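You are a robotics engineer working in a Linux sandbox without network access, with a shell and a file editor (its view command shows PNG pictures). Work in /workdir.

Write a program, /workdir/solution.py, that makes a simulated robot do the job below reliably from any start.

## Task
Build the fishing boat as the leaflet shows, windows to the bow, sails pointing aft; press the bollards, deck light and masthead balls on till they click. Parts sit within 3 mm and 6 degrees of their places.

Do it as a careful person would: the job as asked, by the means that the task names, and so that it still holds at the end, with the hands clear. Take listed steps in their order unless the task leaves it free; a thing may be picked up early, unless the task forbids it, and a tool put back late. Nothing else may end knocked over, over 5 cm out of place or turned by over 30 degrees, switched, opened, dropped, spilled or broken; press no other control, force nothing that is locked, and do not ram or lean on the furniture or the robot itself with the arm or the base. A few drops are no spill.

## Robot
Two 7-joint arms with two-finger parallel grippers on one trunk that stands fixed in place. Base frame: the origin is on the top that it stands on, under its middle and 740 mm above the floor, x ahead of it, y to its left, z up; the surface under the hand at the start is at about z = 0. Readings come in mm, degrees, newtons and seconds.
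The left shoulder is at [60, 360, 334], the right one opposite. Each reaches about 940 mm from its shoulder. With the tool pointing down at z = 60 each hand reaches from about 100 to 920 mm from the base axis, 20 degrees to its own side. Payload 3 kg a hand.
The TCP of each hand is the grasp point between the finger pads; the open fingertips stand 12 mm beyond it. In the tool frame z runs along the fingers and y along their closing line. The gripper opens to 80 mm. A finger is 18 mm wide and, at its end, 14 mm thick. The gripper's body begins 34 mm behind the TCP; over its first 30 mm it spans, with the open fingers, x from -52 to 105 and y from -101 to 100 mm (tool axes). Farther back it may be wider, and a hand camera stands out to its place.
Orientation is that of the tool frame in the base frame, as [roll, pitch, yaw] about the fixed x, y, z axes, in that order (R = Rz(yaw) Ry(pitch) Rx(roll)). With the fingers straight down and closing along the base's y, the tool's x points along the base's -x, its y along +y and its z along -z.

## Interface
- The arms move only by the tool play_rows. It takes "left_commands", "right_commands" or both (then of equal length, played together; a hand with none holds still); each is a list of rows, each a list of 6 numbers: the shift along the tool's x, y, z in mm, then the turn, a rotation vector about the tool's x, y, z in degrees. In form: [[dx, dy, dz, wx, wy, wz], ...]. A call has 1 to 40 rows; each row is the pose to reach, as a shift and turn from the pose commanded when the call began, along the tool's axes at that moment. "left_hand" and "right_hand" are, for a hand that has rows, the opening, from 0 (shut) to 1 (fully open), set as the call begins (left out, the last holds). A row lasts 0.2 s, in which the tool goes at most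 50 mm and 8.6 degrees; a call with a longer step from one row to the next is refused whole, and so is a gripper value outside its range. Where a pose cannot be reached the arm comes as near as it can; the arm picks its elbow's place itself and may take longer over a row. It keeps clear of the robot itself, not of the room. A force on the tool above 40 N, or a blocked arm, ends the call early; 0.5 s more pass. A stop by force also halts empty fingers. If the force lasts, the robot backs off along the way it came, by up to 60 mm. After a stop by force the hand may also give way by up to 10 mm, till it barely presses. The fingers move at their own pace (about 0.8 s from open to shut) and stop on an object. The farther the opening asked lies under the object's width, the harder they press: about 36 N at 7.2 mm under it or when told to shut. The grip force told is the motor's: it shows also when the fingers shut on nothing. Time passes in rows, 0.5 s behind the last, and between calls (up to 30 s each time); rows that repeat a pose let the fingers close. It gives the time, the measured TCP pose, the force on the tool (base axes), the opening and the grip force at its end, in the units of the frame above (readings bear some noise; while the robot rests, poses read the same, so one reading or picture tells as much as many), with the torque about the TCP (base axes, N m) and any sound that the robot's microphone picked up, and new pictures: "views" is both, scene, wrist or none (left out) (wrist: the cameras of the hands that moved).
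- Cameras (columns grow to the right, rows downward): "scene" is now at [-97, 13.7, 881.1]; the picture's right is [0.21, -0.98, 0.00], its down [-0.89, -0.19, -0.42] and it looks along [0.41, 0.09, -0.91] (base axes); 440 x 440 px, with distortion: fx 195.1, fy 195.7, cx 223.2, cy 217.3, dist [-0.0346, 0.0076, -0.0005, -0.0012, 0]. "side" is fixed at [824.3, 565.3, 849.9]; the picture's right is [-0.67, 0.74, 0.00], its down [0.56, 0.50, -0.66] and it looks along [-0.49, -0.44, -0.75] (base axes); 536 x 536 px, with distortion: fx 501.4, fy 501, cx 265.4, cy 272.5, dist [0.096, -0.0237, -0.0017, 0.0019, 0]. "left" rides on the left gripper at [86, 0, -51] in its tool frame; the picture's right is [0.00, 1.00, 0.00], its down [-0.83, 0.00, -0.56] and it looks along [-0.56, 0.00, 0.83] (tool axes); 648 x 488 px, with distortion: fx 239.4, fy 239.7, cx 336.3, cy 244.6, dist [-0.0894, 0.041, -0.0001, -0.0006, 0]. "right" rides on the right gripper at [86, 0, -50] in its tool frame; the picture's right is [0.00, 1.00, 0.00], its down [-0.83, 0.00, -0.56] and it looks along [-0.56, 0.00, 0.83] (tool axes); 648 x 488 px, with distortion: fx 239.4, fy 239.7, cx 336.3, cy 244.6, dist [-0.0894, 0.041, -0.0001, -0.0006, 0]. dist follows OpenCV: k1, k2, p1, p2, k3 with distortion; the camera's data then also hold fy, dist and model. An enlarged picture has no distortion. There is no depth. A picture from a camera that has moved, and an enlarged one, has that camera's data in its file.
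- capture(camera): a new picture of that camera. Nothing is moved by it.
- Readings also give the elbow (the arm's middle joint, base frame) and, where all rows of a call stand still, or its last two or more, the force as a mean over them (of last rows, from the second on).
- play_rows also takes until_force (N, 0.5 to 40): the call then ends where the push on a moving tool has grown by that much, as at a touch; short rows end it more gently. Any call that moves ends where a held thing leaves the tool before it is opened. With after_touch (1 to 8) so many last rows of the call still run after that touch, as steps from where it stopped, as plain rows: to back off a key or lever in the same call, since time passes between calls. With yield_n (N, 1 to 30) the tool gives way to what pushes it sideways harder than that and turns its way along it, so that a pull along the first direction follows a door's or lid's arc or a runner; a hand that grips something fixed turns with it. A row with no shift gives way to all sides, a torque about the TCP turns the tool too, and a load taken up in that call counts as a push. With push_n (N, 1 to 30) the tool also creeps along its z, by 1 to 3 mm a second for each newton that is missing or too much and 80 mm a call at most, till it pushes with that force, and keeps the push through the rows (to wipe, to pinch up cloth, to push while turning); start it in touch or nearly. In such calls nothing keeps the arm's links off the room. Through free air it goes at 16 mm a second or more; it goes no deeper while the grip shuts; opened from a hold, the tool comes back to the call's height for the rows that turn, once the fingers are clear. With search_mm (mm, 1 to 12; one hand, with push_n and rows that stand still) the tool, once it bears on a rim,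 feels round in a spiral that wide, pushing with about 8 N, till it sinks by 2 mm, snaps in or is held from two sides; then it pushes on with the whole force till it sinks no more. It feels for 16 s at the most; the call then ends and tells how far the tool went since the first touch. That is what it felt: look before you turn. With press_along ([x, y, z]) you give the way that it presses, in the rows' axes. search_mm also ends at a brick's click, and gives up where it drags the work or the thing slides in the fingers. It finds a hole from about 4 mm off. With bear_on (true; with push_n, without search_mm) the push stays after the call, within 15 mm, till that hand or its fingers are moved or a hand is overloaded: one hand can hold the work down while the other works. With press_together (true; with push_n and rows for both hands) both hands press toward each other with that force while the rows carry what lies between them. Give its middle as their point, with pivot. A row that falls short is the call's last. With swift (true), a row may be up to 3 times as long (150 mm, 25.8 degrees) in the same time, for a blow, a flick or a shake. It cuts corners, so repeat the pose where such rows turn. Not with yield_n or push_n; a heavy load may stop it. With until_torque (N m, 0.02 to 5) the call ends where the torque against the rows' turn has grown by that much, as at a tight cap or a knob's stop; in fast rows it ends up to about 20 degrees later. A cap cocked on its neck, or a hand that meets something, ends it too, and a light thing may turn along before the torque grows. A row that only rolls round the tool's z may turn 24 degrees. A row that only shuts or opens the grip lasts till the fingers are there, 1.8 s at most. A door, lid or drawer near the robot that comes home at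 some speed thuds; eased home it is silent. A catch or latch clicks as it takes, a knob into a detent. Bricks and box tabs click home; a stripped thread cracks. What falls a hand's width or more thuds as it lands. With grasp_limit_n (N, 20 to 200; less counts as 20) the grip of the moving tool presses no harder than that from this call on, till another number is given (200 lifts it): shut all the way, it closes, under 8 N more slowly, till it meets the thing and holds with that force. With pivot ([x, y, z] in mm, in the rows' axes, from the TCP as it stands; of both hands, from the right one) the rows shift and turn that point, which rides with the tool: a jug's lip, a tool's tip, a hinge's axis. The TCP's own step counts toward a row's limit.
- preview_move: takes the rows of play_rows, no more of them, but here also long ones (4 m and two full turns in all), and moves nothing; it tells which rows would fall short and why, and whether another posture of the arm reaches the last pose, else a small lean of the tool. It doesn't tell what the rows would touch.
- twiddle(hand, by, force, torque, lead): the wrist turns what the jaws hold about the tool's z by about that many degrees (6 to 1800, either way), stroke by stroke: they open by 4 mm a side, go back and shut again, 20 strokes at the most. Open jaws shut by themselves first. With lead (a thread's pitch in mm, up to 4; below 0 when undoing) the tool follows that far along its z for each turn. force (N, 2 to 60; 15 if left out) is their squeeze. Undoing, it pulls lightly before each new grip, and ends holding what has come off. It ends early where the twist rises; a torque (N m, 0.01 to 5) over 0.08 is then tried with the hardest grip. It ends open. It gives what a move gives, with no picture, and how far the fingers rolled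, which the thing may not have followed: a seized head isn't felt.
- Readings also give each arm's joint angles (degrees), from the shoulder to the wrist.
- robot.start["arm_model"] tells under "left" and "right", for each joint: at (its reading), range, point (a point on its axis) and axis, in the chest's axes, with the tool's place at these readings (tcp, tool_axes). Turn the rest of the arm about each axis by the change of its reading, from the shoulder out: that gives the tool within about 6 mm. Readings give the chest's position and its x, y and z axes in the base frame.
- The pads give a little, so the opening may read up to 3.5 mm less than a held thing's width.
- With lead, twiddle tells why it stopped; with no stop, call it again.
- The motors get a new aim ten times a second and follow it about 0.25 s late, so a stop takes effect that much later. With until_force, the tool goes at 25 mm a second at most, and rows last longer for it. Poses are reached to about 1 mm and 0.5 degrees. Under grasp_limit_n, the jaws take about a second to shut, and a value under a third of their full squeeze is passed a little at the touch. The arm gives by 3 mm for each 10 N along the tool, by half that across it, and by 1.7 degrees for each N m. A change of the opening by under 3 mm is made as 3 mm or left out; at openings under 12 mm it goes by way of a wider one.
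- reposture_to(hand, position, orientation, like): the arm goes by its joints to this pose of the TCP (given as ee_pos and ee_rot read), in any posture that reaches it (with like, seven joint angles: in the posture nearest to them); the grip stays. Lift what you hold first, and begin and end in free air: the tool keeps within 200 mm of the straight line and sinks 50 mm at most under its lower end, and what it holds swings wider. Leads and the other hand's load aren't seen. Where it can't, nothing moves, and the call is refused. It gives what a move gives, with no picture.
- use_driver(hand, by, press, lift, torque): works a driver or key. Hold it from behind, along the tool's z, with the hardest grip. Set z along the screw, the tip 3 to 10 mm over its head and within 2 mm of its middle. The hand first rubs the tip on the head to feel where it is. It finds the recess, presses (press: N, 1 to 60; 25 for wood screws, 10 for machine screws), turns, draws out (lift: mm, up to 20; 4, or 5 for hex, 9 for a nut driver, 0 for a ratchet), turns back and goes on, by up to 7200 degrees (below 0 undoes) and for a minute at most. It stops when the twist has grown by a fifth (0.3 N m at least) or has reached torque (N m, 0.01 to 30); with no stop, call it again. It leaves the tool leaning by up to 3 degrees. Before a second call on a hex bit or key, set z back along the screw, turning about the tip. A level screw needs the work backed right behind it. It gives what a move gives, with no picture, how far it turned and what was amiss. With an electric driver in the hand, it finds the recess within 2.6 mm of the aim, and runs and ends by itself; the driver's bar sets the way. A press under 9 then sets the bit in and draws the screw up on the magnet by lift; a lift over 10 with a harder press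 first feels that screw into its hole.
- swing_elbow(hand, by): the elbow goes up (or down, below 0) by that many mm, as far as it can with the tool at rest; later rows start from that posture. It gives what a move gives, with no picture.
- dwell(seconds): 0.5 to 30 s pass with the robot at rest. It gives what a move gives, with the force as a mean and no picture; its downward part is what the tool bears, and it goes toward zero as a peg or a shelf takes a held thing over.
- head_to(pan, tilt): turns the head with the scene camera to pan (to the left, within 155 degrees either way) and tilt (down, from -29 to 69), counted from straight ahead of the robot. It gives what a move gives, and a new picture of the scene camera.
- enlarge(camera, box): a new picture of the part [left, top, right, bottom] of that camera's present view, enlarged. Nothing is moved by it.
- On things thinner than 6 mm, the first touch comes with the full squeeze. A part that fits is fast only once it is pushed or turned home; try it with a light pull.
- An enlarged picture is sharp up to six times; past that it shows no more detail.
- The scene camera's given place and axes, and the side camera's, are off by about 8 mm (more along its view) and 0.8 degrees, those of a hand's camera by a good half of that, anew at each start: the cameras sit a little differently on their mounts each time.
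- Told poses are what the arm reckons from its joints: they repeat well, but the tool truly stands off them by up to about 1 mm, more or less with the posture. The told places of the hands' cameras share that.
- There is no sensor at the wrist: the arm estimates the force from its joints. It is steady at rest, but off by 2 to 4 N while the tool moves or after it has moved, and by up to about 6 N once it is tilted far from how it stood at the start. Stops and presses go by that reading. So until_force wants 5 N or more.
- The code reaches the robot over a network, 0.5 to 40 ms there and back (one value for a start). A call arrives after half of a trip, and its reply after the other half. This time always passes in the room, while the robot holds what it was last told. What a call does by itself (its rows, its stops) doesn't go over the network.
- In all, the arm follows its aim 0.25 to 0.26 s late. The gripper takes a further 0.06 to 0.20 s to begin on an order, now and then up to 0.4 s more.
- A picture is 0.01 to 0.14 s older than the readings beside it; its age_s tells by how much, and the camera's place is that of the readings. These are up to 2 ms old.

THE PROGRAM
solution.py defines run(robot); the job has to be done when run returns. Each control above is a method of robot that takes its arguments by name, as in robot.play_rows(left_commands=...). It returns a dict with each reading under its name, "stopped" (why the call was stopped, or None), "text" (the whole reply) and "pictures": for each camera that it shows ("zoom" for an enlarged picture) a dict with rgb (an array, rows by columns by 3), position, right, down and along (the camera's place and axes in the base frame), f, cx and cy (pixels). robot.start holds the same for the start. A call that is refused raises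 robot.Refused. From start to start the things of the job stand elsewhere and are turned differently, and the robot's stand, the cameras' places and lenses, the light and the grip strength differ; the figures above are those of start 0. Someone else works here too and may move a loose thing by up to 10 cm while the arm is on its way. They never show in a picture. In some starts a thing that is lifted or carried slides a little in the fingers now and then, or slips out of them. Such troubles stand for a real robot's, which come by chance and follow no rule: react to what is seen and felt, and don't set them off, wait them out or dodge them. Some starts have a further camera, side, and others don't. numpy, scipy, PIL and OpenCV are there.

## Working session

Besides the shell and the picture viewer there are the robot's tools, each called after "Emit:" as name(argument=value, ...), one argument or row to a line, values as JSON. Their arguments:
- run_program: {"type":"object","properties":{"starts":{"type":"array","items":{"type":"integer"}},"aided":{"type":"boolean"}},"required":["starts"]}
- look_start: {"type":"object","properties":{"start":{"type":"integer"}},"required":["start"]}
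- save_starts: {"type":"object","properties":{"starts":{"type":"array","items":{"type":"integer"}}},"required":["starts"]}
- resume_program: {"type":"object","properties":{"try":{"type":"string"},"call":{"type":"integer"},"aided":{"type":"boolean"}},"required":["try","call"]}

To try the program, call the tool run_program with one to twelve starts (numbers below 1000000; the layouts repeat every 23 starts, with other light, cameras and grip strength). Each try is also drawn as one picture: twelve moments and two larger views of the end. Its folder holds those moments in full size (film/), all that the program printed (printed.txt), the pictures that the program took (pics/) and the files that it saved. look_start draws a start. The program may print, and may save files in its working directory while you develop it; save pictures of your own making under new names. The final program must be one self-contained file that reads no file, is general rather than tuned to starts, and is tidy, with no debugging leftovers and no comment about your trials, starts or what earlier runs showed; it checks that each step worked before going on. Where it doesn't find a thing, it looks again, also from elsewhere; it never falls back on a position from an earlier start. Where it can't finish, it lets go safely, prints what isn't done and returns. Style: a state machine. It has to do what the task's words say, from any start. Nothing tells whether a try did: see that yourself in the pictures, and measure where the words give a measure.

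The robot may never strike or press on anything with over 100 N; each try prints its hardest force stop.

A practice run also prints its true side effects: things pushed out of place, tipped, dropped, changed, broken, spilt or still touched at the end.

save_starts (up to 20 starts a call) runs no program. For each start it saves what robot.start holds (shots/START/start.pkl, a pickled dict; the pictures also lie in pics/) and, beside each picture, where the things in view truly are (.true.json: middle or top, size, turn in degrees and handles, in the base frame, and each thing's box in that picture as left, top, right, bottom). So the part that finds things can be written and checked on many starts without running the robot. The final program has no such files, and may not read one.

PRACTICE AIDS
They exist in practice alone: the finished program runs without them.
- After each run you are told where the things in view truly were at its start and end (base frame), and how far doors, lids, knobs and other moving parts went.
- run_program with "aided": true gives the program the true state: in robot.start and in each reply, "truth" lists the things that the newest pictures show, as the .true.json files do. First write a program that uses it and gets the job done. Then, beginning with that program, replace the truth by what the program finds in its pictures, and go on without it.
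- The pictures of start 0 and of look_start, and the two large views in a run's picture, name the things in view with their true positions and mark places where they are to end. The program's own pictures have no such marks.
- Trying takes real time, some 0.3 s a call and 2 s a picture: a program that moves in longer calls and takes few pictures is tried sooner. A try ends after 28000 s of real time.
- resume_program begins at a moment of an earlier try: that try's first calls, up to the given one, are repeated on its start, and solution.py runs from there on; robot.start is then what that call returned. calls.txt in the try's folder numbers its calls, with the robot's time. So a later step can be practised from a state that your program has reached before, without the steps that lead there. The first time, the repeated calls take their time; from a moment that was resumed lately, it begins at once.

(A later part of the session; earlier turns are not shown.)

```bash
cd /workdir && cat src/i_scout.py
```

```text
# ---------------------------------------------------------------- finding things

ON_TABLE = (3, 3, 0, 0, 0, 4)       # how freely a fit may move a thing that rests on the table
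SPOT_HEIGHT = 12.0                  # how high over its floor the middle of an unknown part is taken to be
RAKE = 1.4                          # about how many degrees a mast leans aft under its sail


@dataclass
class Sighting:
    """A pose found in a picture, with how well the colours (cover) and the edges (share) agree."""

    kind: Kind
    pose: np.ndarray
    cover: float
    share: float

    @property
    def score(self):
        return self.cover + self.share

    @property
    def credible(self):
        return self.cover > 0.4 and self.share > 0.3 and self.score > 0.95


def settle(view, kind, matches, tries=3):
    """Fits the edges for the best few colour matches that differ in their turn; the best Sighting."""
    sightings, taken = [], []
    for cover, pose in matches:
        if cover < max(0.25, matches[0][0] - 0.2) or len(taken) == tries:
            break
        if all(np.linalg.norm(spin_of(inverse(other) @ pose)) > 25 for other in taken):
            taken.append(pose)
            upright_round = not kind.period and lean_of(pose) % 180 < 1
            spread = np.multiply(ON_TABLE, [1, 1, 1, 1, 1, not upright_round])
            pose, share = refine([view], kind.shape, pose, spread, about=kind.shape.middle)
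            sightings.append(Sighting(kind, pose, cover, share))
    return max(sightings, key=lambda sighting: sighting.score, default=Sighting(kind, matches[0][1], 0.0, 0.0))


def ringed(view, sighting):
    """How much of what the picture shows close round a sighting is bare table."""
    shape, middle = sighting.kind.shape, carry(sighting.pose, sighting.kind.shape.middle)
    rim = view.ground(view.project(carry(sighting.pose, shape.corners)), middle[2]) - middle
    ways = circle(1, 0, count=48)
    ring = middle + ways * ((rim @ ways.T).max(0)[:, None] + 3)
    ring = ring[view.shows(ring, view.screens, 3)]
    return (view.sample(view.mask("table"), ring).sum() + 1) / (len(ring) + 2)


def coverage(views, kind, pose):
    """How much of what the pictures would show of a part in that pose has its colours."""
    points, coloured = carry(pose, kind.shape.surface(2.5)), []
    for view in views:
        coloured += list(view.sample(view.mask(*kind.colours), points[view.shows(points, view.screens, 0.5)]))
    return sum(coloured) / (len(coloured) + 5)


def facing(views, kind, pose):
    """Above 0 where the pictures show a part's tokens as in that pose, below 0 where they show it end for end."""
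    vote, ways = 0.0, ((pose, 1), (kind.flipped(pose), -1))
    for view, (middle, normal), (placed, way) in itertools.product(views, kind.tokens, ways):
        points = carry(placed, middle + np.cross(normal, grid(*[(-2, 2)] * 3)))
        frontal = max(unit(view.eye - points[0]) @ placed[:3, :3] @ normal - 0.15, 0)
        walled = view.sample(view.mask(kind.colours[0]), points)
        vote += way * frontal * np.mean(view.shows(points, view.screens, 1) * (1 - 2 * walled))
    return vote


def faced(views, part, pose):
    """The pose, turned end for end if the part's tokens say so; in doubt, the way that it was known to stand."""
    if not part.kind.tokens:
        return pose
    normal = part.kind.tokens[0][1]
    known = 0 if part.pose is None else 0.1 * (pose[:3, :3] @ normal) @ (part.pose[:3, :3] @ normal)
    return part.kind.flipped(pose) if facing(views, part.kind, pose) + known < 0 else pose


def examine(view, kind, point, reach, rests, floor=0.0):
    """The best Sighting of a part that lies on that floor in one of the rests, its middle seen about at the point."""
    best, pixel = None, view.project(point)
    for rest, period in rests:
        at = [*view.ground(pixel, floor + carry(rest, kind.shape.middle)[2])[:2], floor]
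        poses = [frame(at, yaw) @ rest for yaw in np.arange(0, period or 1, 6 if kind.shape.radius < 55 else 3)]
        sighting = settle(view, kind, sweep(view, kind.shape, kind.colours, poses, reach), 4)
        if best is None or sighting.score > best.score + 0.12:
            best = sighting
        if best.score > 1.7:
            break
    return best


class Scout:
    """Keeps the world up to date from the cameras' pictures."""

    def __init__(self, robot, world):
        self.robot, self.world = robot, world
        self.axes = np.arange(-100.0, 900, 10), np.arange(-850.0, 850, 10)
        self.cells = grid(*self.axes, [0.0])
        self.seen = np.zeros(len(self.cells), bool)     # cells of the table that a camera has had in free view
        self.bare = np.zeros(len(self.cells), bool)     # those that showed the table's own colour
        self.searched = np.zeros(len(self.cells), bool)     # those that a hand's camera has seen from near by
        self.strangers = []                             # spots that were looked at closely and are no part
        self.tumbled = set()                            # the kinds of parts that may lie any way up
        self.lost = set()                               # the steps whose parts have gone missing
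        self.head_correction = np.eye(4)

    def balanced(self, view, green=TABLE_GREEN):
        """Balances a wide picture by the table in it."""
        some = self.cells[::7][self.world.on_table(self.cells[::7], 80)]
        some = some[view.shows(some, self.world.screens(), 10)]
        return view.balance(np.median(view.sample(view.rgb, some), 0) if len(some) > 25 else green)

    def head_view(self, picture):
        view = View(picture, self.head_correction)
        view.robot = [self.world.beads(arm) for arm in self.world.arms]
        return self.balanced(view)

    def head_zoom(self):
        """The table as the head sees it, enlarged."""
        whole = View(self.robot.start["pictures"]["scene"])
        (near, right), (far, left) = self.world.table
        pixels = whole.project(grid([near + 100, far], [right - 40, left + 40], [0.0]))
        size = whole.size * min(1, np.max(np.ptp(pixels, axis=0) / whole.size))
        corner = np.clip((pixels.min(0) + pixels.max(0) - size) / 2, 0, whole.size - size)
        box = np.r_[corner, corner + size].round().astype(int).tolist()
        return self.head_view(self.robot.enlarge(camera="scene", box=box)["pictures"]["zoom"])

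    def measure_table(self, view, reach):
        """Moves the table's far, left and right edges to where its colour ends, if that shows in the picture."""
        table, screens = self.world.table, self.world.screens()
        for corner, axis in ((1, 0), (1, 1), (0, 1)):
            across = table[corner, axis] + (2 * corner - 1) * span(reach, 2)
            along = np.arange(table[0, 1 - axis] + 100, table[1, 1 - axis] - 30, 15)
            points = grid(along, across, [0.0])[:, [1 - axis, axis, 2]].reshape(len(along), -1, 3)
            green = view.sample(view.mask("table"), points) & view.frames(points, 3)
            green = ndimage.binary_opening(green, np.ones((1, 10)))
            last = len(across) - 1 - green[:, ::-1].argmax(1)
            lines = np.flatnonzero(last < len(across) - 5)
            lines = lines[view.shows(points[lines, last[lines] + 4], screens, 6)]
            ends = across[last[lines]]
            alike = np.abs(ends[:, None] - ends) < 7
            if len(ends) and alike.sum(1).max() >= 7:
                table[corner, axis] = np.median(ends[alike[alike.sum(1).argmax()]])

    def find_furniture(self, view):
        """Finds the hull, the leaflet and the rack anywhere on the table; tells whether all three were there."""
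        world = self.world
        middle = np.r_[world.table.mean(0), 0]
        for thing, yaws in ((world.hull, span(177, 6)), (world.leaflet, span(40, 4)), (world.rack, span(177, 6))):
            known = [other for other in (world.hull, world.leaflet) if other.pose is not None and other is not thing]
            view.screens = [(other.shape, other.pose) for other in known + world.fixtures]
            at, allowed = middle, None if thing is world.leaflet else world.on_table
            for reach in (500, 40):
                poses = [frame(at, yaw) for yaw in yaws]
                matches = sweep(view, thing.shape, thing.kind.colours, poses, reach, allowed)
                at = matches[0][1][:3, 3]
            cover, pose = matches[0]
            pose = search(view, thing.shape, [pose @ frame(yaw=yaw) for yaw in span(5, 1)],
                          grid(span(16, 2), span(16, 2), [0.0]))
            sighting = settle(view, thing.kind, [(cover, pose), *matches])
            if not sighting.credible:
                return False
            thing.put(sighting.pose)
        world.rack.put(max((world.rack.pose @ frame(yaw=yaw) for yaw in (0, 180)), key=self.rack_likeness(view)))
        return True

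    def rack_likeness(self, view):
        """A measure of how well the rack, with what it holds, agrees with the picture in a given pose."""
        riders = self.world.riders(self.world.rack)

        def likeness(pose):
            on_rack = [np.eye(4), *(rider.local for rider in riders[1:])]
            return fit([(view, rider.shape) for rider in riders],
                       lambda x: [inverse(view.pose) @ pose @ nudge(x) @ local for local in on_rack],
                       (3, 3, 1e-3, 1e-3, 1e-3, 2), (3, 2))[1]

        return likeness

    def realign(self, view, hull):
        """Takes the hull's pose as a hand's camera has measured it, and corrects the head's findings by that."""
        error = (hull[:3, 3] - self.world.hull.pose[:3, 3]) * [1, 1, 0]
        view.pose = shifted(view.pose, error)
        self.head_correction = inverse(view.told) @ view.pose
        self.world.hull.put(hull)
        self.world.table += error[:2]
        for thing in (self.world.rack, self.world.leaflet):
            thing.put(shifted(thing.pose, error))

    def track(self, view, thing):
        """Measures one of the large things anew. None: too little of it is in view; else whether it was there."""
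        view.screens = self.world.screens([thing])
        points = carry(thing.pose, Sight(view, thing.shape, inverse(view.pose) @ thing.pose).points)
        if len(points) < 100 or np.linalg.eigvalsh(np.cov(points[:, :2].T))[0] < 18 ** 2:
            return None
        before = refine([view], thing.shape, thing.pose, np.zeros(6), (2,))[1]
        pose = search(view, thing.shape, [thing.pose @ frame(yaw=yaw) for yaw in span(2, 1)],
                      grid(span(14, 2), span(14, 2), [0.0]))
        pose, share = refine([view], thing.shape, pose, ON_TABLE, (4, 3, 2))
        evidence = share * len(points)
        seen = view.project(carry(pose @ inverse(thing.pose), points)) - view.project(points)
        moved = share > max(0.45, before + 0.1) and (before < 0.4 or np.abs(seen).max(1).mean() > 2.5)
        if moved and (evidence > 0.8 * thing.evidence or (share > 0.65 and evidence > 250)):
            thing.put(pose)
            thing.evidence = evidence
        thing.evidence = max(thing.evidence, before * len(points))
        return max(share, before) > 0.3

    def note_bare(self, view):
        """Notes which cells the picture shows bare; returns those that it shows from well above."""
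        rays = self.cells - view.eye
        shown = np.flatnonzero(np.linalg.norm(rays[:, :2], axis=1) < -1.2 * rays[:, 2])
        shown = shown[view.shows(self.cells[shown], self.world.screens(self.world.clutter), 6)]
        self.seen[shown] = True
        self.bare[shown] |= view.sample(view.mask("table"), self.cells[shown])
        return shown

    def next_target(self, hints):
        """The point of the table that is most worth a look, or None once all of it has been searched.

        hints: (point, how far round it a missing part may well be).
        """
        world = self.world
        left = np.flatnonzero(~self.searched & world.on_table(self.cells, 20) & (self.cells[:, 0] > 0))
        laden = [*world.riders(world.hull), *world.riders(world.rack)] if self.missing() else []
        left = left[~screened(4000 * UP, self.cells[left], world.screens(laden), 8)]
        if not len(left):
            return None
        worth = np.zeros(len(self.cells))
        for point, reach in hints:
            worth[left] += reach ** -2 / (1 + (np.linalg.norm(self.cells[left] - point * [1, 1, 0], axis=1) / reach) ** 4)
        worth *= np.where(self.bare, 1, 5)
        worth = ndimage.gaussian_filter(worth.reshape(len(self.axes[0]), -1), 7).ravel()
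        target = self.cells[left[worth[left].argmax()]]
        self.searched |= np.linalg.norm(self.cells - target, axis=1) < 45
        return target

    def start_over(self):
        """Forgets where it has looked."""
        self.searched[:] = False
        self.strangers = []

    def map_clutter(self):
        """Takes what covers the table and is nothing known for an obstacle, and trusts the rest to be free."""
        world = self.world
        covered = np.flatnonzero(self.seen & ~self.bare & world.on_table(self.cells, 15))
        covered = covered[~screened(4000 * UP, self.cells[covered], world.screens(world.clutter), 22)]
        image = np.isin(np.arange(len(self.cells)), covered).reshape(len(self.axes[0]), -1)
        labels, count = ndimage.label(ndimage.binary_opening(image, np.ones((3, 3))))
        world.clutter = []
        for label in range(1, count + 1):
            points = (self.cells[labels.ravel() == label, None, :2] + grid([-8, 8], [-8, 8])).reshape(-1, 2)
            outline = cv2.convexHull(points.astype(np.float32))[:, 0]
            world.clutter.append(fixture([prism(outline, 0, min(110.0, 1.5 * np.ptp(points, axis=0).max()))]))
        world.unknown = 0.0

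    def loose(self, hand=None):
        """The parts that are not on the rack, on the boat or in that hand."""
        return [part for part in self.world.parts.values()
                if part.parent is None and (hand is None or part is not hand.load)]

    def missing(self):
        """The steps whose parts have been lost and not found again."""
        return [step for step in STEPS if step in self.lost and self.world.parts[step].pose is None]

    def forget_moved(self, view, hand):
        """Forgets the place of a loose part where the picture shows the bare table instead."""
        for part in self.loose(hand):
            if part.pose is not None and np.linalg.norm(part.pose[:3, 3] - view.eye) < 450:
                points = carry(part.pose, (part.shape.corners + part.shape.middle) / 2)
                shown = view.shows(points, self.world.screens([part]), 3)
                if shown.mean() > 0.7 and view.sample(view.mask("table"), points[shown]).mean() > 0.8:
                    part.local = None

    def patches(self, view, foreign, floor, counts):
        """A halved picture's patches of a part's size, of the floor's points that count: (point, radius)."""
        where = np.argwhere(foreign)
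< truncated lines 279-298 >
... def spots(self, view):
        """What may be a part: on the table, anything unknown; on the boat and the rack, a lost part's colour."""
        world = self.world
        found = self.patches(view, ~view.mask("table")[::2, ::2], 0.0, lambda points: world.on_table(points, 8))
        for step, (thing, floor) in itertools.product(self.missing(), ((world.hull, DECK), (world.rack, RACK_TOP))):
            coloured = ndimage.binary_opening(view.mask(step.kind.colours[0]), np.ones((4, 4)))[::2, ::2]
            found += self.patches(view, coloured, floor, lambda points, under=thing: screened(
                4000 * UP, points - (SPOT_HEIGHT + 4) * UP, [(under.shape, under.pose)], -2))
        return found

    def rests(self, kind):
        """The ways in which a loose part of that kind may lie."""
        return kind.rests[:1 + kind.ways.index(STANDS)] if STANDS in kind.ways and kind not in self.tumbled else kind.rests

    def identify(self, hand, point, radius):
        """Looks closely at a spot, and notes the part that lies there; tells whether there was one."""
        view, floor = hand.look(point, 1.1 * radius + 12), round(point[2] - SPOT_HEIGHT)
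        view.screens = self.world.screens([*self.loose(hand), *self.world.clutter])
        around = point + grid(span(radius + 2, 1), span(radius + 2, 1), [0.0])
        around = around[view.shows(around, self.world.screens(self.world.clutter))]
        kinds = [step.kind for step in self.missing()] if floor else [part.kind for part in self.loose(hand)]
        sightings = [examine(view, kind, point, 6 + max(0.4 * kind.shape.radius, radius - 0.7 * kind.shape.radius),
                             self.rests(kind), floor)
                     for kind in dict.fromkeys(kinds) if view.sample(view.mask(kind.colours[0]), around).sum() > 25]
        best = max(sightings, key=lambda sighting: sighting.score, default=None)
        if best is None or not best.credible or (best.share < 0.45 if floor else ringed(view, best) < 0.6):
            return False

        def doubt(part):
            """It is the part known to lie there, else a missing one, else the nearest, which has been moved."""
            return 12 if part.pose is None else gap(part.pose, best.pose)

        part = min((part for part in self.loose(hand) if part.kind is best.kind), key=doubt)
        if doubt(part) < 140:
            part.put(faced([view], part, best.pose))
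        return doubt(part) < 140

    def look_at_pegs(self, hand, wide):
        """Looks whether a lost part has dropped on to its peg on the rack or on the boat."""
        world = self.world
        for step in self.missing():
            part, homes = world.parts[step], [(world.hull.pose @ frame(step.seat), world.hull)]
            for home, parent in homes + ([(world.rack.pose @ frame(step.racked), world.rack)] if step.racked else []):
                top = carry(home, [part.shape.high * UP])
                if part.pose is None and np.linalg.norm(top - wide.eye) < 450 and wide.shows(top, margin=15)[0]:
                    part.put(home, parent)
                    sighting = self.measure_fitted([self.close_view(hand, part, 30)], step, home)
                    if not sighting.credible or sighting.share < 0.45:
                        part.local = part.parent = None

    def wide(self, hand):
        view = self.balanced(hand.look(), hand.green)
        hand.green = view.green
        return view

    def scan(self, hand, view=None):
        """Takes in what a hand's camera shows; tells whether the hull and the rack still stand where they stood."""
        world = self.world
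        view = view or self.wide(hand)
        steady = [self.track(view, thing) for thing in (world.hull, world.rack, world.leaflet)]
        if False in steady[:2]:
            return False
        self.measure_table(view, 40)
        self.forget_moved(view, hand)
        self.look_at_pegs(hand, view)
        tried = list(self.strangers)
        spots = self.spots(view)
        while spots:
            point, radius = spots.pop(0)
            if all(np.linalg.norm(point - other) + abs(radius - size) > 8 + size / 4 for other, size in tried):
                tried.append((point, radius))
                if not self.identify(hand, point, radius):
                    self.strangers.append((point, radius))
                elif radius > 20:
                    spots = self.spots(view)
        shown = self.note_bare(view)
        self.searched[shown] |= self.bare[shown]
        return True

    def close_view(self, hand, part, margin=8.0):
        """An enlarged picture of a part, with everything else as screens."""
        view = hand.look(carry(part.pose, part.shape.corners), margin)
        view.screens = self.world.screens([part, *self.world.clutter])
        return view

    def find_again(self, hand, part):
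        """Measures a part from close by; returns the view, or None, forgetting its place, if it isn't there."""
        view = self.close_view(hand, part, 16)
        if part.parent is None:
            lowest = carry(part.pose, part.shape.corners)[:, 2].min()
            rests = sorted(self.rests(part.kind), key=lambda rest: rest[0][2, :3] @ part.pose[2, :3] < 0.7)
            sighting = examine(view, part.kind, carry(part.pose, part.shape.middle), 12, rests,
                               min((0.0, RACK_TOP, DECK), key=lambda floor: abs(floor - lowest)))
            pose, found = faced([view], part, sighting.pose), sighting.credible
        else:
            yaws = span(24 if part.kind.period else 0, 3)
            pose = search(view, part.shape, [part.pose @ frame(yaw=yaw) for yaw in yaws],
                          grid(span(4, 0.5), span(4, 0.5), [0.0]), 1 / (1 + 0.01 * np.sqrt(np.abs(yaws))[:, None]))
            pose, share = refine([view], part.shape, pose, (1, 1, 0.3, 1, 1, 3 if part.kind.period else 0))
            found = share > 0.35
        if not found:
            part.local = part.parent = None
            return None
        part.put(pose, part.parent)
        return view

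    @staticmethod
    def triangulate(views, part, pose):
        """A part's pose, height included, from views at several distances; None if the last shows it gone."""
        turn = 3 if part.kind.period or lean_of(pose) > 45 else 0
        lean = 0.05 if part.parent is None else 1.0
        pose, _ = refine(views, part.shape, pose, (1.5, 1.5, 1, lean, lean, turn), (8, 5, 3, 2, 2), part.shape.middle)
        hidden = len(Sight(views[-1], part.shape, inverse(views[-1].pose) @ pose).points) < 30
        share = refine(views[-1:], part.shape, pose, (0.7, 0.7, 0.7, 0, 0, 0), (8, 4, 2))[1]
        return pose if hidden or share > 0.25 else None

    def measure_grip(self, hand, pressed=False):
        """Looks at the held part, since it may have sagged or swung between the pads, or been pressed up.

        A small part that has slid towards the camera looks much as if it had sagged, which is far likelier.
        """
        view, part = self.close_view(hand, hand.load), hand.load
        shape, before = part.shape, part.pose
        pads = view.tool @ PAD_MIDDLE
        level = unit(np.cross(pads[:3, 1], UP))
        pads[:3, :3] = np.c_[level, pads[:3, 1], np.cross(level, pads[:3, 1])]
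        size, lever = min(shape.radius / 40, 1) ** 2, max(0.4, shape.radius / 45)
        swings, slides = span(20 * size, 1 / lever), grid(span(8 * size, 0.5), [0], span(5, 0.5) + (4.5 if pressed else -3))
        twists = span(15 * part.kind.swivels, 1.5)
        turns = np.r_[lever * swings / size, 0.3 * twists]
        odds = 1 / (1 + 0.04 * np.hypot(np.hypot(slides[:, 0] / size, 0.5 * slides[:, 2]), turns[:, None]))
        poses = [*(pads @ frame(rotation=spin([0, swing, 0])) @ inverse(pads) @ before for swing in swings),
                 *(before @ frame(yaw=twist) for twist in twists)]
        spread = (0.4 * size, 0.5, 0.4, 0.5 * size, size, 2 if part.kind.swivels else 0.5 if part.kind.period else 0.01)
        fits = []
        for pose, widths in (before, (4, 3, 2)), (search(view, shape, poses, slides @ pads[:3, :3].T, odds), (6, 4, 3, 2)):
            x, share = fit([(view, shape)], lambda y: [inverse(view.pose) @ pads @ nudge(y) @ inverse(pads) @ pose],
                           spread, widths)
            fits.append((pads @ nudge(x) @ inverse(pads) @ pose, share))
        pose, share = fits[1] if fits[1][1] > max(fits[0][1] + 0.08, 0.4) else fits[0]
        hand.grip = inverse(pose) @ view.tool
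        hand.stand(view.tool)
        return fits

    def measure_seat(self, hand, step, wide):
        """The pose in which the held part will sit, from the hull or from the part that is to carry it."""
        world = self.world
        view = hand.look(carry(world.hull.pose, np.add(step.seat, step.slide * UP)), 0.6 * step.kind.shape.radius + 20)
        wide.screens = view.screens = world.screens([world.hull])
        hull, _ = refine([wide], HULL.shape, world.hull.pose, (2, 2, 1, 0.1, 0.1, 1), (3, 2, 2), step.seat)
        shifts = grid(span(5, 0.5), span(5, 0.5), [0.0])
        hull = search(view, HULL.shape, [hull], shifts, 1 / (1 + 0.05 * np.linalg.norm(shifts, axis=1)))
        world.hull.put(refine([view], HULL.shape, hull, (0.3, 0.3, 0, 0, 0, 0), (4, 3, 2))[0])
        if step.on:
            carrier = world.parts[step.on]
            carrier.local = frame(step.on.seat, yaw_of(carrier.local))
            if step.kind is BALL:
                self.measure_lean(view, step.on)
            wide.screens = view.screens = world.screens([carrier])
            spread = (0.5, 0.5, 0.3, 0.1, 0.1, 2) if carrier.kind.period else (0.2, 0.2, 0.1, 0.7, 0.7, 0)
            carrier.put(refine([wide, view], carrier.shape, carrier.pose, spread, (10, 7, 5, 3, 2, 2))[0], world.hull)
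        return world.seat(step)

    def measure_lean(self, view, mast):
        """Finds how far its sail's weight has pulled a mast aft, in the play of the socket."""
        world, sail = self.world, next(step for step in STEPS if step.on is mast and step.racked)
        bottom = sail.seat[2] - mast.seat[2]
        shape = rigged_mast_shape(bottom, bottom + sail.kind.shape.high[2])
        view.screens = world.screens([world.parts[mast], world.parts[sail]])
        leans = grid(span(2.25, 0.75), span(2.25, 0.75), [0.0])
        poses = [world.hull.pose @ frame(mast.seat, rotation=spin(lean - [0, RAKE, 0])) for lean in leans]
        pose = search(view, shape, poses, grid(span(0.8, 0.4), span(0.8, 0.4), [0.0]),
                      1 / (1 + 0.04 * np.linalg.norm(leans, axis=1, keepdims=True)))
        pose, _ = refine([view], shape, pose, (0.3, 0.3, 0.1, 0.5, 0.5, 0), (5, 3, 2))
        world.parts[mast].put(pose, world.hull)
        world.parts[sail].put(pose @ frame(bottom * UP, yaw_of(world.parts[sail].local)), world.hull)

    def measure_fitted(self, views, step, seat):
        """Fits a part to the pictures: in that seat, unless it clearly stands proud, turned or tipped."""
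        part, kind, shape = self.world.parts[step], step.kind, step.kind.shape
        seat = aligned(kind, seat, part.pose)
        yaws, heights = span(180 if kind.period == 360 else 0, 3), np.arange(0, min(step.slide, 25) + 2, 0.5)
        odds = 1 / (1 + np.hypot(0.01 * heights, np.minimum(0.004 * np.abs(yaws), 0.05)[:, None]))
        likely = [seat, part.pose][:len(views)]
        poses = [search(views[-1], shape, [seat @ frame(yaw=yaw) for yaw in yaws], np.outer(heights, UP), odds)]
        for axis in () if kind.pegged else circle(1, 0, count=4):
            tipped = [frame(rotation=spin(axis * lean)) for lean in range(7, 21, 2)]
            tipped = [seat @ shifted(pose, -carry(pose, shape.corners)[:, 2].min() * UP) for pose in tipped]
            poses.append(search(views[-1], shape, tipped, np.outer(span(4, 0.5), seat[:3, :3] @ np.cross(axis, UP))))
        sightings = []
        for pose in likely + poses:
            pose, _ = refine(views, shape, pose, (0.4, 0.4, 0.5, 0.4, 0.4, 2 if kind.period else 0))
            shares = [refine([view], shape, pose, (0.4, 0.4, 0.2, 0, 0, 0), (4, 2))[1] for view in views]
            shown = [len(Sight(view, shape, inverse(view.pose) @ pose).points) + 1e-3 for view in views]
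            sightings.append(Sighting(kind, pose, coverage(views, kind, pose), np.average(shares, weights=shown)))
        best = sightings[np.argmax([sighting.score + 0.15 * (k < len(likely)) for k, sighting in enumerate(sightings)])]
        part.put(faced(views, part, best.pose), part.parent)
        return best


def calibrate(hand, hull, hull_views, finger_views):
    """Finds how the hand's camera truly sits, from pictures of the hull and of the open fingers.

    Returns the hull's pose, or None if the pictures don't agree.
    """
    seen = []
    for view in hull_views:
        pose = search(view, HULL.shape, [hull @ frame(yaw=yaw) for yaw in span(3, 1)],
                      grid(span(36, 2), span(36, 2), span(12, 6)))
        seen.append(inverse(view.pose) @ refine([view], HULL.shape, pose, (5, 5, 5, 1, 1, 2))[0])
    start = hull_views[0].pose @ seen[0]
    start = frame(start[:3, 3] * [1, 1, 0], yaw_of(start))
    hull_pairs = [(view, HULL.shape) for view in hull_views]
    finger_pairs = [(view, FINGER) for view in finger_views for _ in range(2)]

    def hulls(x):
        return [inverse(view.told @ nudge(x)) @ start @ nudge(x[6:]) for view in hull_views]

    def fingers(x):
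        return [inverse(hand.mount @ nudge(x)) @ frame(x[12:15]) @ pose
                for pose in finger_poses(80 + x[15])] * len(finger_views)

    def misses(x, tips=()):
        corners = HULL.shape.corners[::25]
        return np.concatenate([x / spread,
                               *((carry(a, corners) - carry(b, corners)).ravel() for a, b in zip(hulls(x), seen)),
                               *(300 * (unit(finger[:3, 3]) - unit(tip)) for finger, tip in zip(fingers(x), tips))])

    spread = np.array([6, 6, 6, 1, 1, 1, 10, 10, 0.7, 0.1, 0.1, 3, 0.35, 0.35, 0.35, 0.4])
    x = least_squares(misses, np.zeros(len(spread)), loss="soft_l1").x
    tips = []
    for (view, _), finger in zip(finger_pairs, fingers(x)):
        view.robot = []
        shifts = grid(span(10, 0.4), span(10, 0.4), [0.0]) @ view.pose[:3, :3].T
        tips.append(carry(inverse(view.pose), search(view, FINGER, [view.pose @ finger], shifts)[:3, 3]))
    x = least_squares(misses, x, loss="soft_l1", args=(tips,)).x
    x, _ = fit(hull_pairs + finger_pairs, lambda y: hulls(y) + fingers(y), spread, (6, 5, 4, 3, 2, 2), x)
    checks = [*zip(hull_pairs, hulls(x)), *zip(finger_pairs, fingers(x))]
    shares = [fit([pair], lambda _, pose=pose: [pose], [1.0], (2,))[1] for pair, pose in checks]
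    if min(min(shares[:len(hull_pairs)]), np.median(shares[len(hull_pairs):])) < 0.4:
        return None
    hand.correction, hand.mount = nudge(x), frame(-x[12:15]) @ hand.mount
    pose = start @ nudge(x[6:])
    return frame(pose[:3, 3] * [1, 1, 0], yaw_of(pose))
```

```bash
cd /workdir && cat src/d_kit.py src/f_world.py
```

```text
# ---------------------------------------------------------------- the kit, and the leaflet's steps
# A part's own axes: z up from its underside, x towards the bow once it is fitted.

DECK = 62.0
DECK_WIDTHS = [(-180.8, 41.2), (-160, 44.9), (-140, 48.05), (-120, 50.55), (-100, 52.65), (-80, 54.3), (-60, 55.4),
               (-40, 56.1), (-20, 56.45), (0, 56.5), (20, 56.2), (40, 55.2), (60, 53.35), (80, 50.3), (100, 45.5),
               (120, 38.75), (140, 29.8), (160, 18.1), (170, 11.2), (182.6, 1.5)]
DECK_EDGE = np.array(DECK_WIDTHS + [(x, -y) for x, y in DECK_WIDTHS[::-1]])
RAIL_EDGE = DECK_EDGE * [1.009, 1.0] + np.sign(DECK_EDGE) * [0.0, 1.8]
WINCH_PEG, FORE_SOCKET, HOLD = 140.6, 102.6, 31.6                           # places along the hull
SQUARE_POST, ROUND_POST, AFT_SOCKET, STERN_PEGS = -43, -90, -135.6, -164.6
RACK_TOP = 12.0
# The turns in which a part can rest on a table.
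STANDS, UPENDED, LIES, ON_STERN = (0, 0, 0), (180, 0, 0), (0, 90, 0), (0, -90, 0)
ON_PORT, ON_STARBOARD = (-90, 0, 0), (90, 0, 0)
BOX_WAYS = (STANDS, LIES, UPENDED, ON_PORT)


def peg(radius, bottom, top, x=0.0, y=0.0):
    return lathe([(radius, bottom), (radius, top - 0.9), (radius - 0.9, top)], x, y)


def hull_shape():
    solids = [lathe([(10.5, DECK), (10.5, 85)], FORE_SOCKET), lathe([(10.5, DECK), (10.5, 97)], AFT_SOCKET),
              peg(4, DECK, 80, WINCH_PEG), peg(4, DECK, 120, ROUND_POST), block(8, 8, DECK, 126, SQUARE_POST),
              peg(2.95, 126, 136, SQUARE_POST), peg(3, DECK, 71, STERN_PEGS, 26), peg(3, DECK, 71, STERN_PEGS, -26),
              block(79.6, 54, DECK, 69.5, HOLD)]
    marks = [circle(5.4, 85, FORE_SOCKET), circle(5.4, 97, AFT_SOCKET), prism(DECK_EDGE, 0, DECK)[1],
             prism(RAIL_EDGE, 0, DECK)[1], *(rectangle(34.4, 46.5, 69.5, HOLD + x) for x in (19, -19))]
    return Shape(solids, marks, [prism(RAIL_EDGE, 0, DECK), block(230, 110, 0, 10)])


def rack_shape():
    sockets = [lathe([(11, RACK_TOP), (11, 37)], x, 35) for x in (75, -75)]
    pegs = [lathe([(4.5, RACK_TOP), (4.5, 62)], x, -35) for x in (75, -40)]
    return Shape([block(210, 119.4, 0, RACK_TOP - 0.6), *sockets], plain=pegs, step=2)


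def wheelhouse_shape():
    sides = [rectangle(15.6, 13, y, 9, 20)[:, [0, 2, 1]] for y in (23, -23)]
    front = [rectangle(11.5, 13, 20, y, 20)[:, [2, 0, 1]] for y in (-13.6, 0, 13.6)]
    return Shape([block(40, 46, 0, 32)], [rectangle(8.9, 8.9, 32), *sides, *front])


def rigged_mast_shape(bottom, top):
    """A mast's head over the sleeve of a sail, which reaches from `bottom` to `top`."""
    return Shape([lathe([(8, bottom), (8, top)]), peg(5, top, 130), peg(2.9, 130, 139.6)], [circle(6.3, top)], step=0.5)


@dataclass(eq=False)
class Kind:
    """What parts of one make share."""

    shape: Shape
    colours: tuple = ()             # its main colour first
    period: float = 0.0             # a turn that leaves it looking the same; 0: it is round
    widths: tuple = ()              # between the fingers along its y and its x; just one if they grip it by a round
    holds: tuple = ()               # heights at which to grip it, the best first
    grippable: tuple = (0, 0)       # the heights between which the pads find a hold
    skews: tuple = (0,)             # by how much the fingers may be turned round it
    clicks: bool = False
    pegged: bool = True             # a peg or socket keeps it upright on the boat
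    ways: tuple = (STANDS, LIES, UPENDED)   # how it can rest on a table, the likeliest first
    corner: tuple = ()              # (x, z) of a corner by which it can be gripped against its round, edge to edge
    tokens: tuple = ()              # spots of another colour that tell its ends apart: (middle, outward normal)
    flip: tuple = (0, 0, 180)       # the turn about its middle that swaps those ends

    @property
    def swivels(self):
        """Whether it can turn on its peg and in the fingers, although it matters how it is turned."""
        return self.period > 0 and len(self.widths) == 1

    def flipped(self, pose):
        return pose @ frame(self.shape.middle, rotation=spin(self.flip)) @ frame(-self.shape.middle)

    def sides(self):
        """Where the pads can bear: (axes with y across the part, width, length along x, range of heights)."""
        (width, length), height = (*self.widths, 0)[:2], self.shape.high[2]
        sides = [*((frame(yaw=skew), width, length, self.grippable) for skew in self.skews),
                 (frame(yaw=90), length, width, self.grippable),
                 (frame(height / 2 * UP, rotation=spin(ON_STARBOARD)), height, 0, (-2.5, 2.5))]
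        if self.corner:
            x, z = self.corner
            sides.append((frame([(width / 2 + x) / 2, 0, 0], 90), width / 2 - x + 1, 0, (z - 3.5, z + 3.5)))
        return [side for side in sides if 0 < side[1] <= 72]

    def rests(self):
        """For each of its ways, once it has settled: (pose with its middle over the origin, period)."""
        rests = []
        for way in self.ways:
            poses = [frame(rotation=spin([0, slope, 0]) @ spin(way)) @ frame(-self.shape.middle)
                     for slope in span(20 * (way != STANDS), 0.5)]
            poses = [shifted(pose, -carry(pose, self.shape.corners)[:, 2].min() * UP) for pose in poses]
            rests.append((min(poses, key=lambda pose: carry(pose, self.shape.middle)[2]),
                          self.period if way in (STANDS, UPENDED) else 360))
        return rests


def lamp(colour):
    return Kind(Shape([lathe([(6.5, 0), (6.5, 12.4), (3.8, 16.7)])], step=0.6), (colour,),
                widths=(13,), holds=(10.5,), grippable=(0, 12))


def sail(colour, height, foot, head, holds):
    web = plate([(-7, 6), (-foot, 7), head, (-7, height - 2)], -1.5, 1.5)
    return Kind(Shape([lathe([(8, 0), (8, height)]), web], [circle(6.3, height)]), (colour,), 360, (16,), holds,
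                (0, height), (0, 22, -22), ways=(ON_PORT, ON_STARBOARD), corner=head)


def fish_load(colour):
    corner = circle(1.8, 0, count=12)[:4, :2] + [14.1, 20]
    outline = np.concatenate([corner, corner[::-1] * [-1, 1], -corner, corner[::-1] * [1, -1]])
    return Kind(Shape([prism(outline, 0, 24)], [rectangle(28.6, 40.3, 24)]), (colour, "white"), 180,
                (44, 32), (19, 22), (0, 24), pegged=False, ways=BOX_WAYS,
                tokens=[((x, 0, 20), UP) for x in (-9, 0, 9)], flip=UPENDED)


HULL = Kind(hull_shape(), ("wood", "white", "black"), 360)
RACK = Kind(rack_shape(), ("wood", "white"), 360)
LEAFLET = Kind(Shape([plate([(0, 0), (153, 262), (156, 260), (4, 0)], -213, 213)],
                     plain=[plate([(4, 0), (156, 260), (200, 0)], -213, 213)], step=4, grain=6), ("white",), 360)
WINCH = Kind(Shape([lathe([(11, 0), (11, 3)]), lathe([(10.9, 3), (10.9, 19)]), lathe([(11, 19), (11, 22)])],
                   [circle(5.15, 22)]), ("moss", "wood", "black"),
             widths=(22,), holds=(13, 16), grippable=(0, 22), ways=(STANDS, LIES))
BOLLARD = Kind(Shape([lathe([(6.4, 0), (6.4, 8.3)]), lathe([(6.4, 8.3), (7.5, 15.4), (5.8, 17), (1.5, 18.2)])], step=0.6),
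               ("black",), widths=(15,), holds=(11, 13), grippable=(0, 16), clicks=True)
DECKHOUSE = Kind(Shape([block(89.6, 53.6, 0, 26)], [rectangle(9, 9, 26, x) for x in (23.5, -23.5)]), ("white",),
                 180, (54, 90), (20, 25), (0, 26), ways=BOX_WAYS)
SMOKESTACK = Kind(Shape([lathe([(12.4, 0), (12.4, 46)]), lathe([(12.6, 27.4), (12.6, 37.6)])], [circle(4.8, 46)]),
                  ("black", "white"), widths=(25,), holds=(34, 40), grippable=(0, 46))
WHEELHOUSE = Kind(wheelhouse_shape(), ("gold", "black"), 360, (46, 40), (22, 28), (0, 32),
                  ways=(*BOX_WAYS, ON_STARBOARD, ON_STERN),
                  tokens=(*(((20, y, 20), (1, 0, 0)) for y in (-13.6, 0, 13.6)),
                          *(((9, 23 * side, 20), (0, side, 0)) for side in (1, -1))))
ROOF = Kind(Shape([block(45.4, 57.4, 0, 7.8), *(peg(2.6, 7.8, 15, 0, y) for y in (20.5, -20.5))],
                  [rectangle(8.9, 8.9, 7.8)]), ("red",), 180, (58, 46), (9,), (0, 8), ways=(STANDS, UPENDED))
DECK_LIGHT = Kind(Shape([lathe([(8, 0), (8, 14.2), (6.7, 17), (5, 19), (1.5, 20)])], [circle(4, 0)], step=0.6),
                  ("gold",), widths=(16,), holds=(11, 13), grippable=(0, 15), clicks=True, ways=(LIES, STANDS))
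MAST = Kind(Shape([peg(5, 18.2, 130), peg(2.9, 130, 139.6)], plain=[lathe([(5, 0), (5, 18.2)])]), ("wood",),
            widths=(10,), holds=(112, 122), grippable=(0, 130), ways=(LIES,))
COLLAR = Kind(Shape([peg(9.6, 0, 15.8)], [circle(6.3, 15.8)], step=0.6), ("gold", "black"),
              widths=(19,), holds=(10,), grippable=(0, 16), ways=(STANDS, LIES))
ORANGE_SAIL = sail("orange", 85, 78, (-43, 71), (76, 82))
WHITE_SAIL = sail("white", 72, 56, (-31, 59.5), (66, 72))
BALL = Kind(Shape([lathe([(7.4, 0), (7.4, 10.4), (5.7, 14.2), (2, 16.5)])], step=0.6), ("blue",),
            widths=(15,), holds=(10,), grippable=(0, 11), clicks=True)


@dataclass(eq=False)
class Step:
    """A part and its seat on the hull."""

    name: str
    kind: Kind
    seat: tuple                     # (x, y, z) of the part's underside, in the hull's axes
    slide: float                    # how far above its seat it meets the peg or socket
    racked: tuple = None            # where on the rack it is kept, for those that are
    on: "Step" = None               # the part that it is set on, if that is not the hull
    early: tuple = (0,)             # how far above its seat it may be let go, to slide down by itself


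CABIN_ROOF = Step("cabin roof", ROOF, (SQUARE_POST, 0, 120), 16)
FORE_MAST = Step("fore mast", MAST, (FORE_SOCKET, 0, DECK), 23, (75, 35, RACK_TOP))
AFT_MAST = Step("aft mast", MAST, (AFT_SOCKET, 0, DECK), 35, (-75, 35, RACK_TOP))
STEPS = [
    Step("winch drum", WINCH, (WINCH_PEG, 0, DECK), 18),
    Step("port bollard", BOLLARD, (STERN_PEGS, 26, DECK), 9),
    Step("starboard bollard", BOLLARD, (STERN_PEGS, -26, DECK), 9),
    Step("orange fish load", fish_load("orange"), (HOLD + 19, 0, DECK), 7.5),
    Step("teal fish load", fish_load("teal"), (HOLD - 19, 0, DECK), 7.5),
    Step("deckhouse", DECKHOUSE, ((SQUARE_POST + ROUND_POST) / 2, 0, DECK), 74),
    Step("smokestack", SMOKESTACK, (ROUND_POST, 0, 88), 32),
    Step("wheelhouse", WHEELHOUSE, (SQUARE_POST, 0, 88), 48),
    CABIN_ROOF,
    Step("deck light", DECK_LIGHT, (SQUARE_POST, 0, 128), 8),
    Step("red side lamp", lamp("red"), (SQUARE_POST, 20.5, 128), 7, on=CABIN_ROOF),
    Step("green side lamp", lamp("green"), (SQUARE_POST, -20.5, 128), 7, on=CABIN_ROOF),
    FORE_MAST,
    AFT_MAST,
    Step("mast collar", COLLAR, (FORE_SOCKET, 0, 85), 117, on=FORE_MAST, early=(0, 15, 30, 45, 60, 75)),
    Step("orange sail", ORANGE_SAIL, (FORE_SOCKET, 0, 101), 101, (75, -35, RACK_TOP), FORE_MAST),
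    Step("white sail", WHITE_SAIL, (AFT_SOCKET, 0, 97), 105, (-40, -35, RACK_TOP), AFT_MAST, (0, 3, 6, 10)),
    Step("fore masthead ball", BALL, (FORE_SOCKET, 0, 192), 10, on=FORE_MAST),
    Step("aft masthead ball", BALL, (AFT_SOCKET, 0, 192), 10, on=AFT_MAST),
]

# ---------------------------------------------------------------- what stands in the arms' way

TRAVEL_ROOM = 20.0                                      # kept free round a travelling arm
LEVERS = np.array([11, 11, 8, 9, 4, 4, 1.8])            # about how many mm a degree of each joint moves the hand


@dataclass(eq=False)
class Thing:
    """Something in the scene. `local` is its pose on its parent, or None while its place is unknown."""

    kind: Kind
    local: np.ndarray = None
    parent: "Thing" = None
    evidence: float = 0.0       # how many edge points bore out its pose

    @property
    def shape(self):
        return self.kind.shape

    @property
    def pose(self):
        if self.parent is None or self.local is None:
            return self.local
        return None if self.parent.pose is None else self.parent.pose @ self.local

    def put(self, pose, parent=None):
        self.local, self.parent = pose if parent is None else inverse(parent.pose) @ pose, parent


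def fixture(solids, pose=np.eye(4)):
    return Thing(Kind(Shape(plain=solids, grain=5)), pose)


def separation(a, a_radii, b, b_radii):
    """The least gaps (n) between two sets of spheres whose centres are (n, i, 3) and (n or 1, j, 3)."""
    squares = np.sum(a ** 2, -1)[:, :, None] + np.sum(b ** 2, -1)[:, None] - 2 * a @ b.transpose(0, 2, 1)
    return (np.sqrt(np.maximum(squares, 0)) - a_radii[:, None] - b_radii).min((1, 2))


class World:
    """The robot, the room and the things on the table, as far as they are known."""

    def __init__(self, start):
        self.arms = [Arm(name, start) for name in ("right", "left")]
        self.postures, self.openings = {}, {}
        self.trails = {arm: [] for arm in self.arms}     # postures that each arm has lately passed through
        self.refused = {arm: [] for arm in self.arms}    # postures that have proved to be of no use
        head = np.asarray(start["pictures"]["scene"]["position"], float)
        post = np.linspace(circle(22, 100, count=12), circle(40, head[2], head[0], head[1], count=12), 4)
        base = [lathe([(74, 0), (70, 70), (58, 140)]), block(165, 194, 0, 20, -72), block(150, 150, 0, 85, -55)]
        self.fixtures = [*(fixture(base, frame(arm.shoulder * [1, 1, 0])) for arm in self.arms),
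                         fixture([lathe([(53, 0), (53, 36), (36, 86)]), block(168, 58, 85, 103, -11), post[:3]])]
        # What the robot takes for its own body, as upright rods with round ends: x, y, radius, bottom, top.
        rods = np.array([(0, 0, 74, 78, 78), (-50, 0, 74, 78, 78), (0, 0, 66, 138, 138), (0, 0, 55, 138, 205)])
        self.body = [(0, 0, 8, 0, 600), *(rod + [*arm.shoulder[:2], 0, 0, 0] for arm in self.arms for rod in rods)]
        self.head = fixture([post[2:], block(160, 160, head[2] - 80, head[2] + 80, head[0], head[1])])
        self.hull, self.rack, self.leaflet = Thing(HULL), Thing(RACK), Thing(LEAFLET)
        self.parts = {step: Thing(step.kind, frame(step.racked), self.rack) if step.racked else Thing(step.kind)
                      for step in STEPS}
        self.clutter = []
        self.table = np.array([[-100.0, -600.0], [750.0, 600.0]])    # its near right and far left corners
        self.unknown = 230.0                                         # things not yet seen may stand this high

    def things(self, skip=()):
        every = [self.head, *self.fixtures, *self.clutter, self.hull, self.rack, self.leaflet, *self.parts.values()]
        return [thing for thing in every if thing not in skip and thing.pose is not None]

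    def riders(self, thing):
        """The thing and all that it carries."""
        return [thing, *(rider for part in self.parts.values() if part.parent is thing for rider in self.riders(part))]

    def seat(self, step):
        """Where a step's part is to sit: on the hull, or on the part that carries it."""
        if step.on is None:
            return self.hull.pose @ frame(step.seat)
        return self.parts[step.on].pose @ frame(np.subtract(step.seat, step.on.seat))

    def other(self, arm):
        return self.arms[1 - self.arms.index(arm)]

    def on_table(self, points, inset=0.0):
        return np.all((points[..., :2] > self.table[0] + inset) & (points[..., :2] < self.table[1] - inset), -1)

    def screens(self, skip=()):
        """The things as (shape, pose)."""
        return [(thing.shape, thing.pose) for thing in self.things([self.head, *skip])]

    @contextlib.contextmanager
    def supposing(self, places):
        """For a while, has the parts stand elsewhere: places is {part: (pose, parent)}."""
        before = {part: (part.local, part.parent) for part in places}
        for part, place in places.items():
            part.put(*place)
        try:
            yield
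        finally:
            for part in places:
                part.local, part.parent = before[part]

    def beads(self, arm, with_hand=True):
        """An arm as it stands, as a screen."""
        spheres = arm.spheres[(arm.spheres["jaw"] == 0) & (with_hand | (arm.spheres["link"] < TOOL - 1))]
        return Beads(arm.centres(self.postures[arm], spheres)[0], spheres["radius"]), np.eye(4)

    def clearance(self, points, reach, skip=()):
        """The distance from each point to the nearest thing, up to the reach."""
        found = np.array(np.broadcast_to(reach, len(points)), float)
        around = (points - found[:, None]).T.copy(), (points + found[:, None]).T.copy()
        lowest, highest = around[0].min(1, initial=np.inf), around[1].max(1, initial=-np.inf)
        for thing in self.things(skip):
            pose = thing.pose
            middle, half = carry(pose, thing.shape.middle), np.abs(pose[:3, :3]) @ (thing.shape.high - thing.shape.middle)
            if np.all((lowest < middle + half) & (highest > middle - half)):
                near = np.all((around[0] < (middle + half)[:, None]) & (around[1] > (middle - half)[:, None]), 0)
                found[near] = np.minimum(found[near], thing.shape.distance(carry(inverse(pose), points[near])))
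        return found

    def room(self, centres, spheres, skip=(), enough=TRAVEL_ROOM):
        """The least gap that each set of spheres has to spare, up to `enough`; below 0 it is too near to something."""
        need = spheres["radius"] + spheres["room"]
        x, y, z = np.moveaxis(centres, -1, 0)
        reach = np.tile(need + enough, len(centres))
        free = self.clearance(centres.reshape(-1, 3), reach, skip).reshape(z.shape)
        room = np.min([free, z - self.unknown, self.table[1, 0] - x, self.table[1, 1] - y], 0) - need
        for rod_x, rod_y, radius, bottom, top in self.body:
            apart = np.sqrt((x - rod_x) ** 2 + (y - rod_y) ** 2 + (z - np.clip(z, bottom, top)) ** 2) - radius
            room = np.minimum(room, apart - spheres["radius"] - spheres["berth"])
        return room.min(1, initial=enough)

    def arm_room(self, arm, q, spheres, skip=(), idle=None):
        """The room that the spheres have in each posture, the other arm as it stands or in the posture `idle`."""
        link, radii, shy = spheres["link"], spheres["radius"], spheres["radius"] + spheres["berth"]
        centres = arm.centres(q, spheres)
        other = self.other(arm)
        beside = other.centres(self.postures[other] if idle is None else idle, other.bulk)
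        big = (radii > 6) | (spheres["room"] == 0)
        room = np.minimum(self.room(centres[:, link > 1], spheres[link > 1], skip),
                          separation(centres[:, big], shy[big], beside, other.bulk["radius"] + 6))
        upper, fore, hand = link < 3, link == 4, big & (link == TOOL)
        wrist = big & (link > 3) & ((link > 4) | (spheres["at"][:, 2] > -100))
        folds = np.min([(self.table[1, 1] - centres[:, link < 2, 1] - (radii + spheres["room"])[link < 2]).min(1),
                        separation(centres[:, wrist], shy[wrist], centres[:, upper], radii[upper] + 4),
                        separation(centres[:, hand], radii[hand], centres[:, fore], radii[fore] - 4)], 0)
        return np.where(folds < 0, np.minimum(folds, room), room)

    def forget_refusals(self):
        self.refused = {arm: [] for arm in self.arms}

    def untried(self, arm, q, apart):
        """Which postures lie that many degrees from all that have proved to be of no use."""
        return np.all(np.abs(q[:, None] - np.reshape(self.refused[arm], (-1, 7))).max(2) > apart, 1)


class Router:
    """Finds an arm's way to a posture, straight in the joints from stop to stop.

    It grows a tree of postures from either end till the two meet, and makes do with less room as it goes on.
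    """

    STRIDE = 22.0       # mm between the postures that are checked

    def __init__(self, world, arm, goal, spheres, skip=()):
        self.world, self.arm, self.spheres, self.skip = world, arm, spheres, skip
        self.ends = np.array([world.postures[arm], goal])
        self.tools = np.array([arm.tool(q) for q in self.ends])
        self.end_room = world.arm_room(arm, self.ends, spheres, skip)
        self.trees = [[[q]] for q in self.ends]     # for each end, the ways that lead away from it
        self.patience = 1.0                         # falls to 0, where the arm barely gets through
        self.random = np.random.default_rng(0)

    def passable(self, q):
        """Which postures have the room that the arm should have gained since it left either end."""
        away = np.linalg.norm(self.arm.links(q)[1][:, TOOL, None] - self.tools[:, :3, 3], axis=2)
        slope, most = 0.01 + 0.14 * self.patience, 3 + (TRAVEL_ROOM - 4.5) * self.patience
        needed = np.minimum((self.end_room - 1.5 + slope * away).min(1), most)
        return ((self.world.arm_room(self.arm, q, self.spheres, self.skip) >= needed) & (self.arm.slack(q) > 0)
                & (self.world.untried(self.arm, q, 8) | (away[:, 0] < 20)))

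    def clear(self, a, b):
        line = np.linspace(a, b, 3 + int(np.abs(a - b) @ LEVERS / self.STRIDE))
        return self.passable(line[2::5]).all() and self.passable(line).all()

    def lifted(self, end):
        """Postures with the hand straight above where it is at that end."""
        found = [self.ends[end]]
        for height in np.arange(30, 250, 30):
            found.append(self.arm.follow(found[-1], shifted(self.tools[end], height * UP)[None])[0])
        return [q for q in found[2::2] if self.arm.slack(q) > 2]

    def grow(self, end, aims, strides=12):
        """Extends a tree from its nearest postures towards the aims, each as far as the way is free."""
        tree = self.trees[end]
        tips = np.array([way[-1] for way in tree])
        nearest = (np.abs(aims[:, None] - tips) @ LEVERS).argmin(1)
        lengths = np.maximum(np.abs(aims - tips[nearest]) @ LEVERS / self.STRIDE, 1)
        ways, reached = np.arange(len(aims)), tips[nearest]
        for stride in range(1, strides + 1):
            ways = ways[lengths[ways] > stride - 1]
            if len(ways):
                q = aims[ways] + (tips[nearest] - aims)[ways] * np.maximum(1 - stride / lengths[ways, None], 0)
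                free = self.passable(q)
                ways = ways[free]
                reached[ways] = q[free]
        tree += [[*tree[k], q] for k, q in zip(nearest, reached) if np.any(q != tips[k])]

    def aims(self, end, count):
        """Random postures: near a tree, near the other tree, and with the hand high in front."""
        own, other = (np.array([tree[k][-1] for k in self.random.integers(len(tree), size=count)])
                      for tree in (self.trees[end], self.trees[1 - end]))
        aims = np.where(self.random.random(own.shape) < self.random.random((count, 1)), other, own)
        aims[::3, :4] = 0, -10, 0, 90
        aims += self.random.normal(0, 30, aims.shape) * (self.random.random(aims.shape) < 0.5)
        return np.clip(aims, self.arm.low + 4, self.arm.high - 4)

    def shortened(self, stops):
        route, at = [], 0
        while at < len(stops) - 1:
            at = next((k for k in range(len(stops) - 1, at + 1, -1) if self.clear(stops[at], stops[k])), at + 1)
            route.append(stops[at])
        return route

    def find(self):
        """The stops after the present posture, or None."""
        failed = set()
        for attempt in range(45):
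            self.patience = min(max(1.3 - attempt / 12, 0), 1)
            for end in (0, 1) if attempt else ():
                trail = self.world.trails[self.arm] * (1 - end)
                first = np.reshape(self.lifted(end) + trail, (-1, 7))
                self.grow(end, *((first, 40) if attempt == 1 else (self.aims(end, 30),)))
            a, b = (np.array([way[-1] for way in tree]) for tree in self.trees)
            apart = np.abs(a[:, None] - b) @ LEVERS
            for i, j in failed:
                apart[i, j] = np.inf
            for _ in range(min(apart.size - len(failed), 10)):
                i, j = np.unravel_index(apart.argmin(), apart.shape)
                if self.clear(a[i], b[j]):
                    return self.shortened(self.trees[0][i] + self.trees[1][j][::-1])
                failed.add((i, j))
                apart[i, j] = np.inf
                apart[i] *= 1.3
                apart[:, j] *= 1.3
        return None
```

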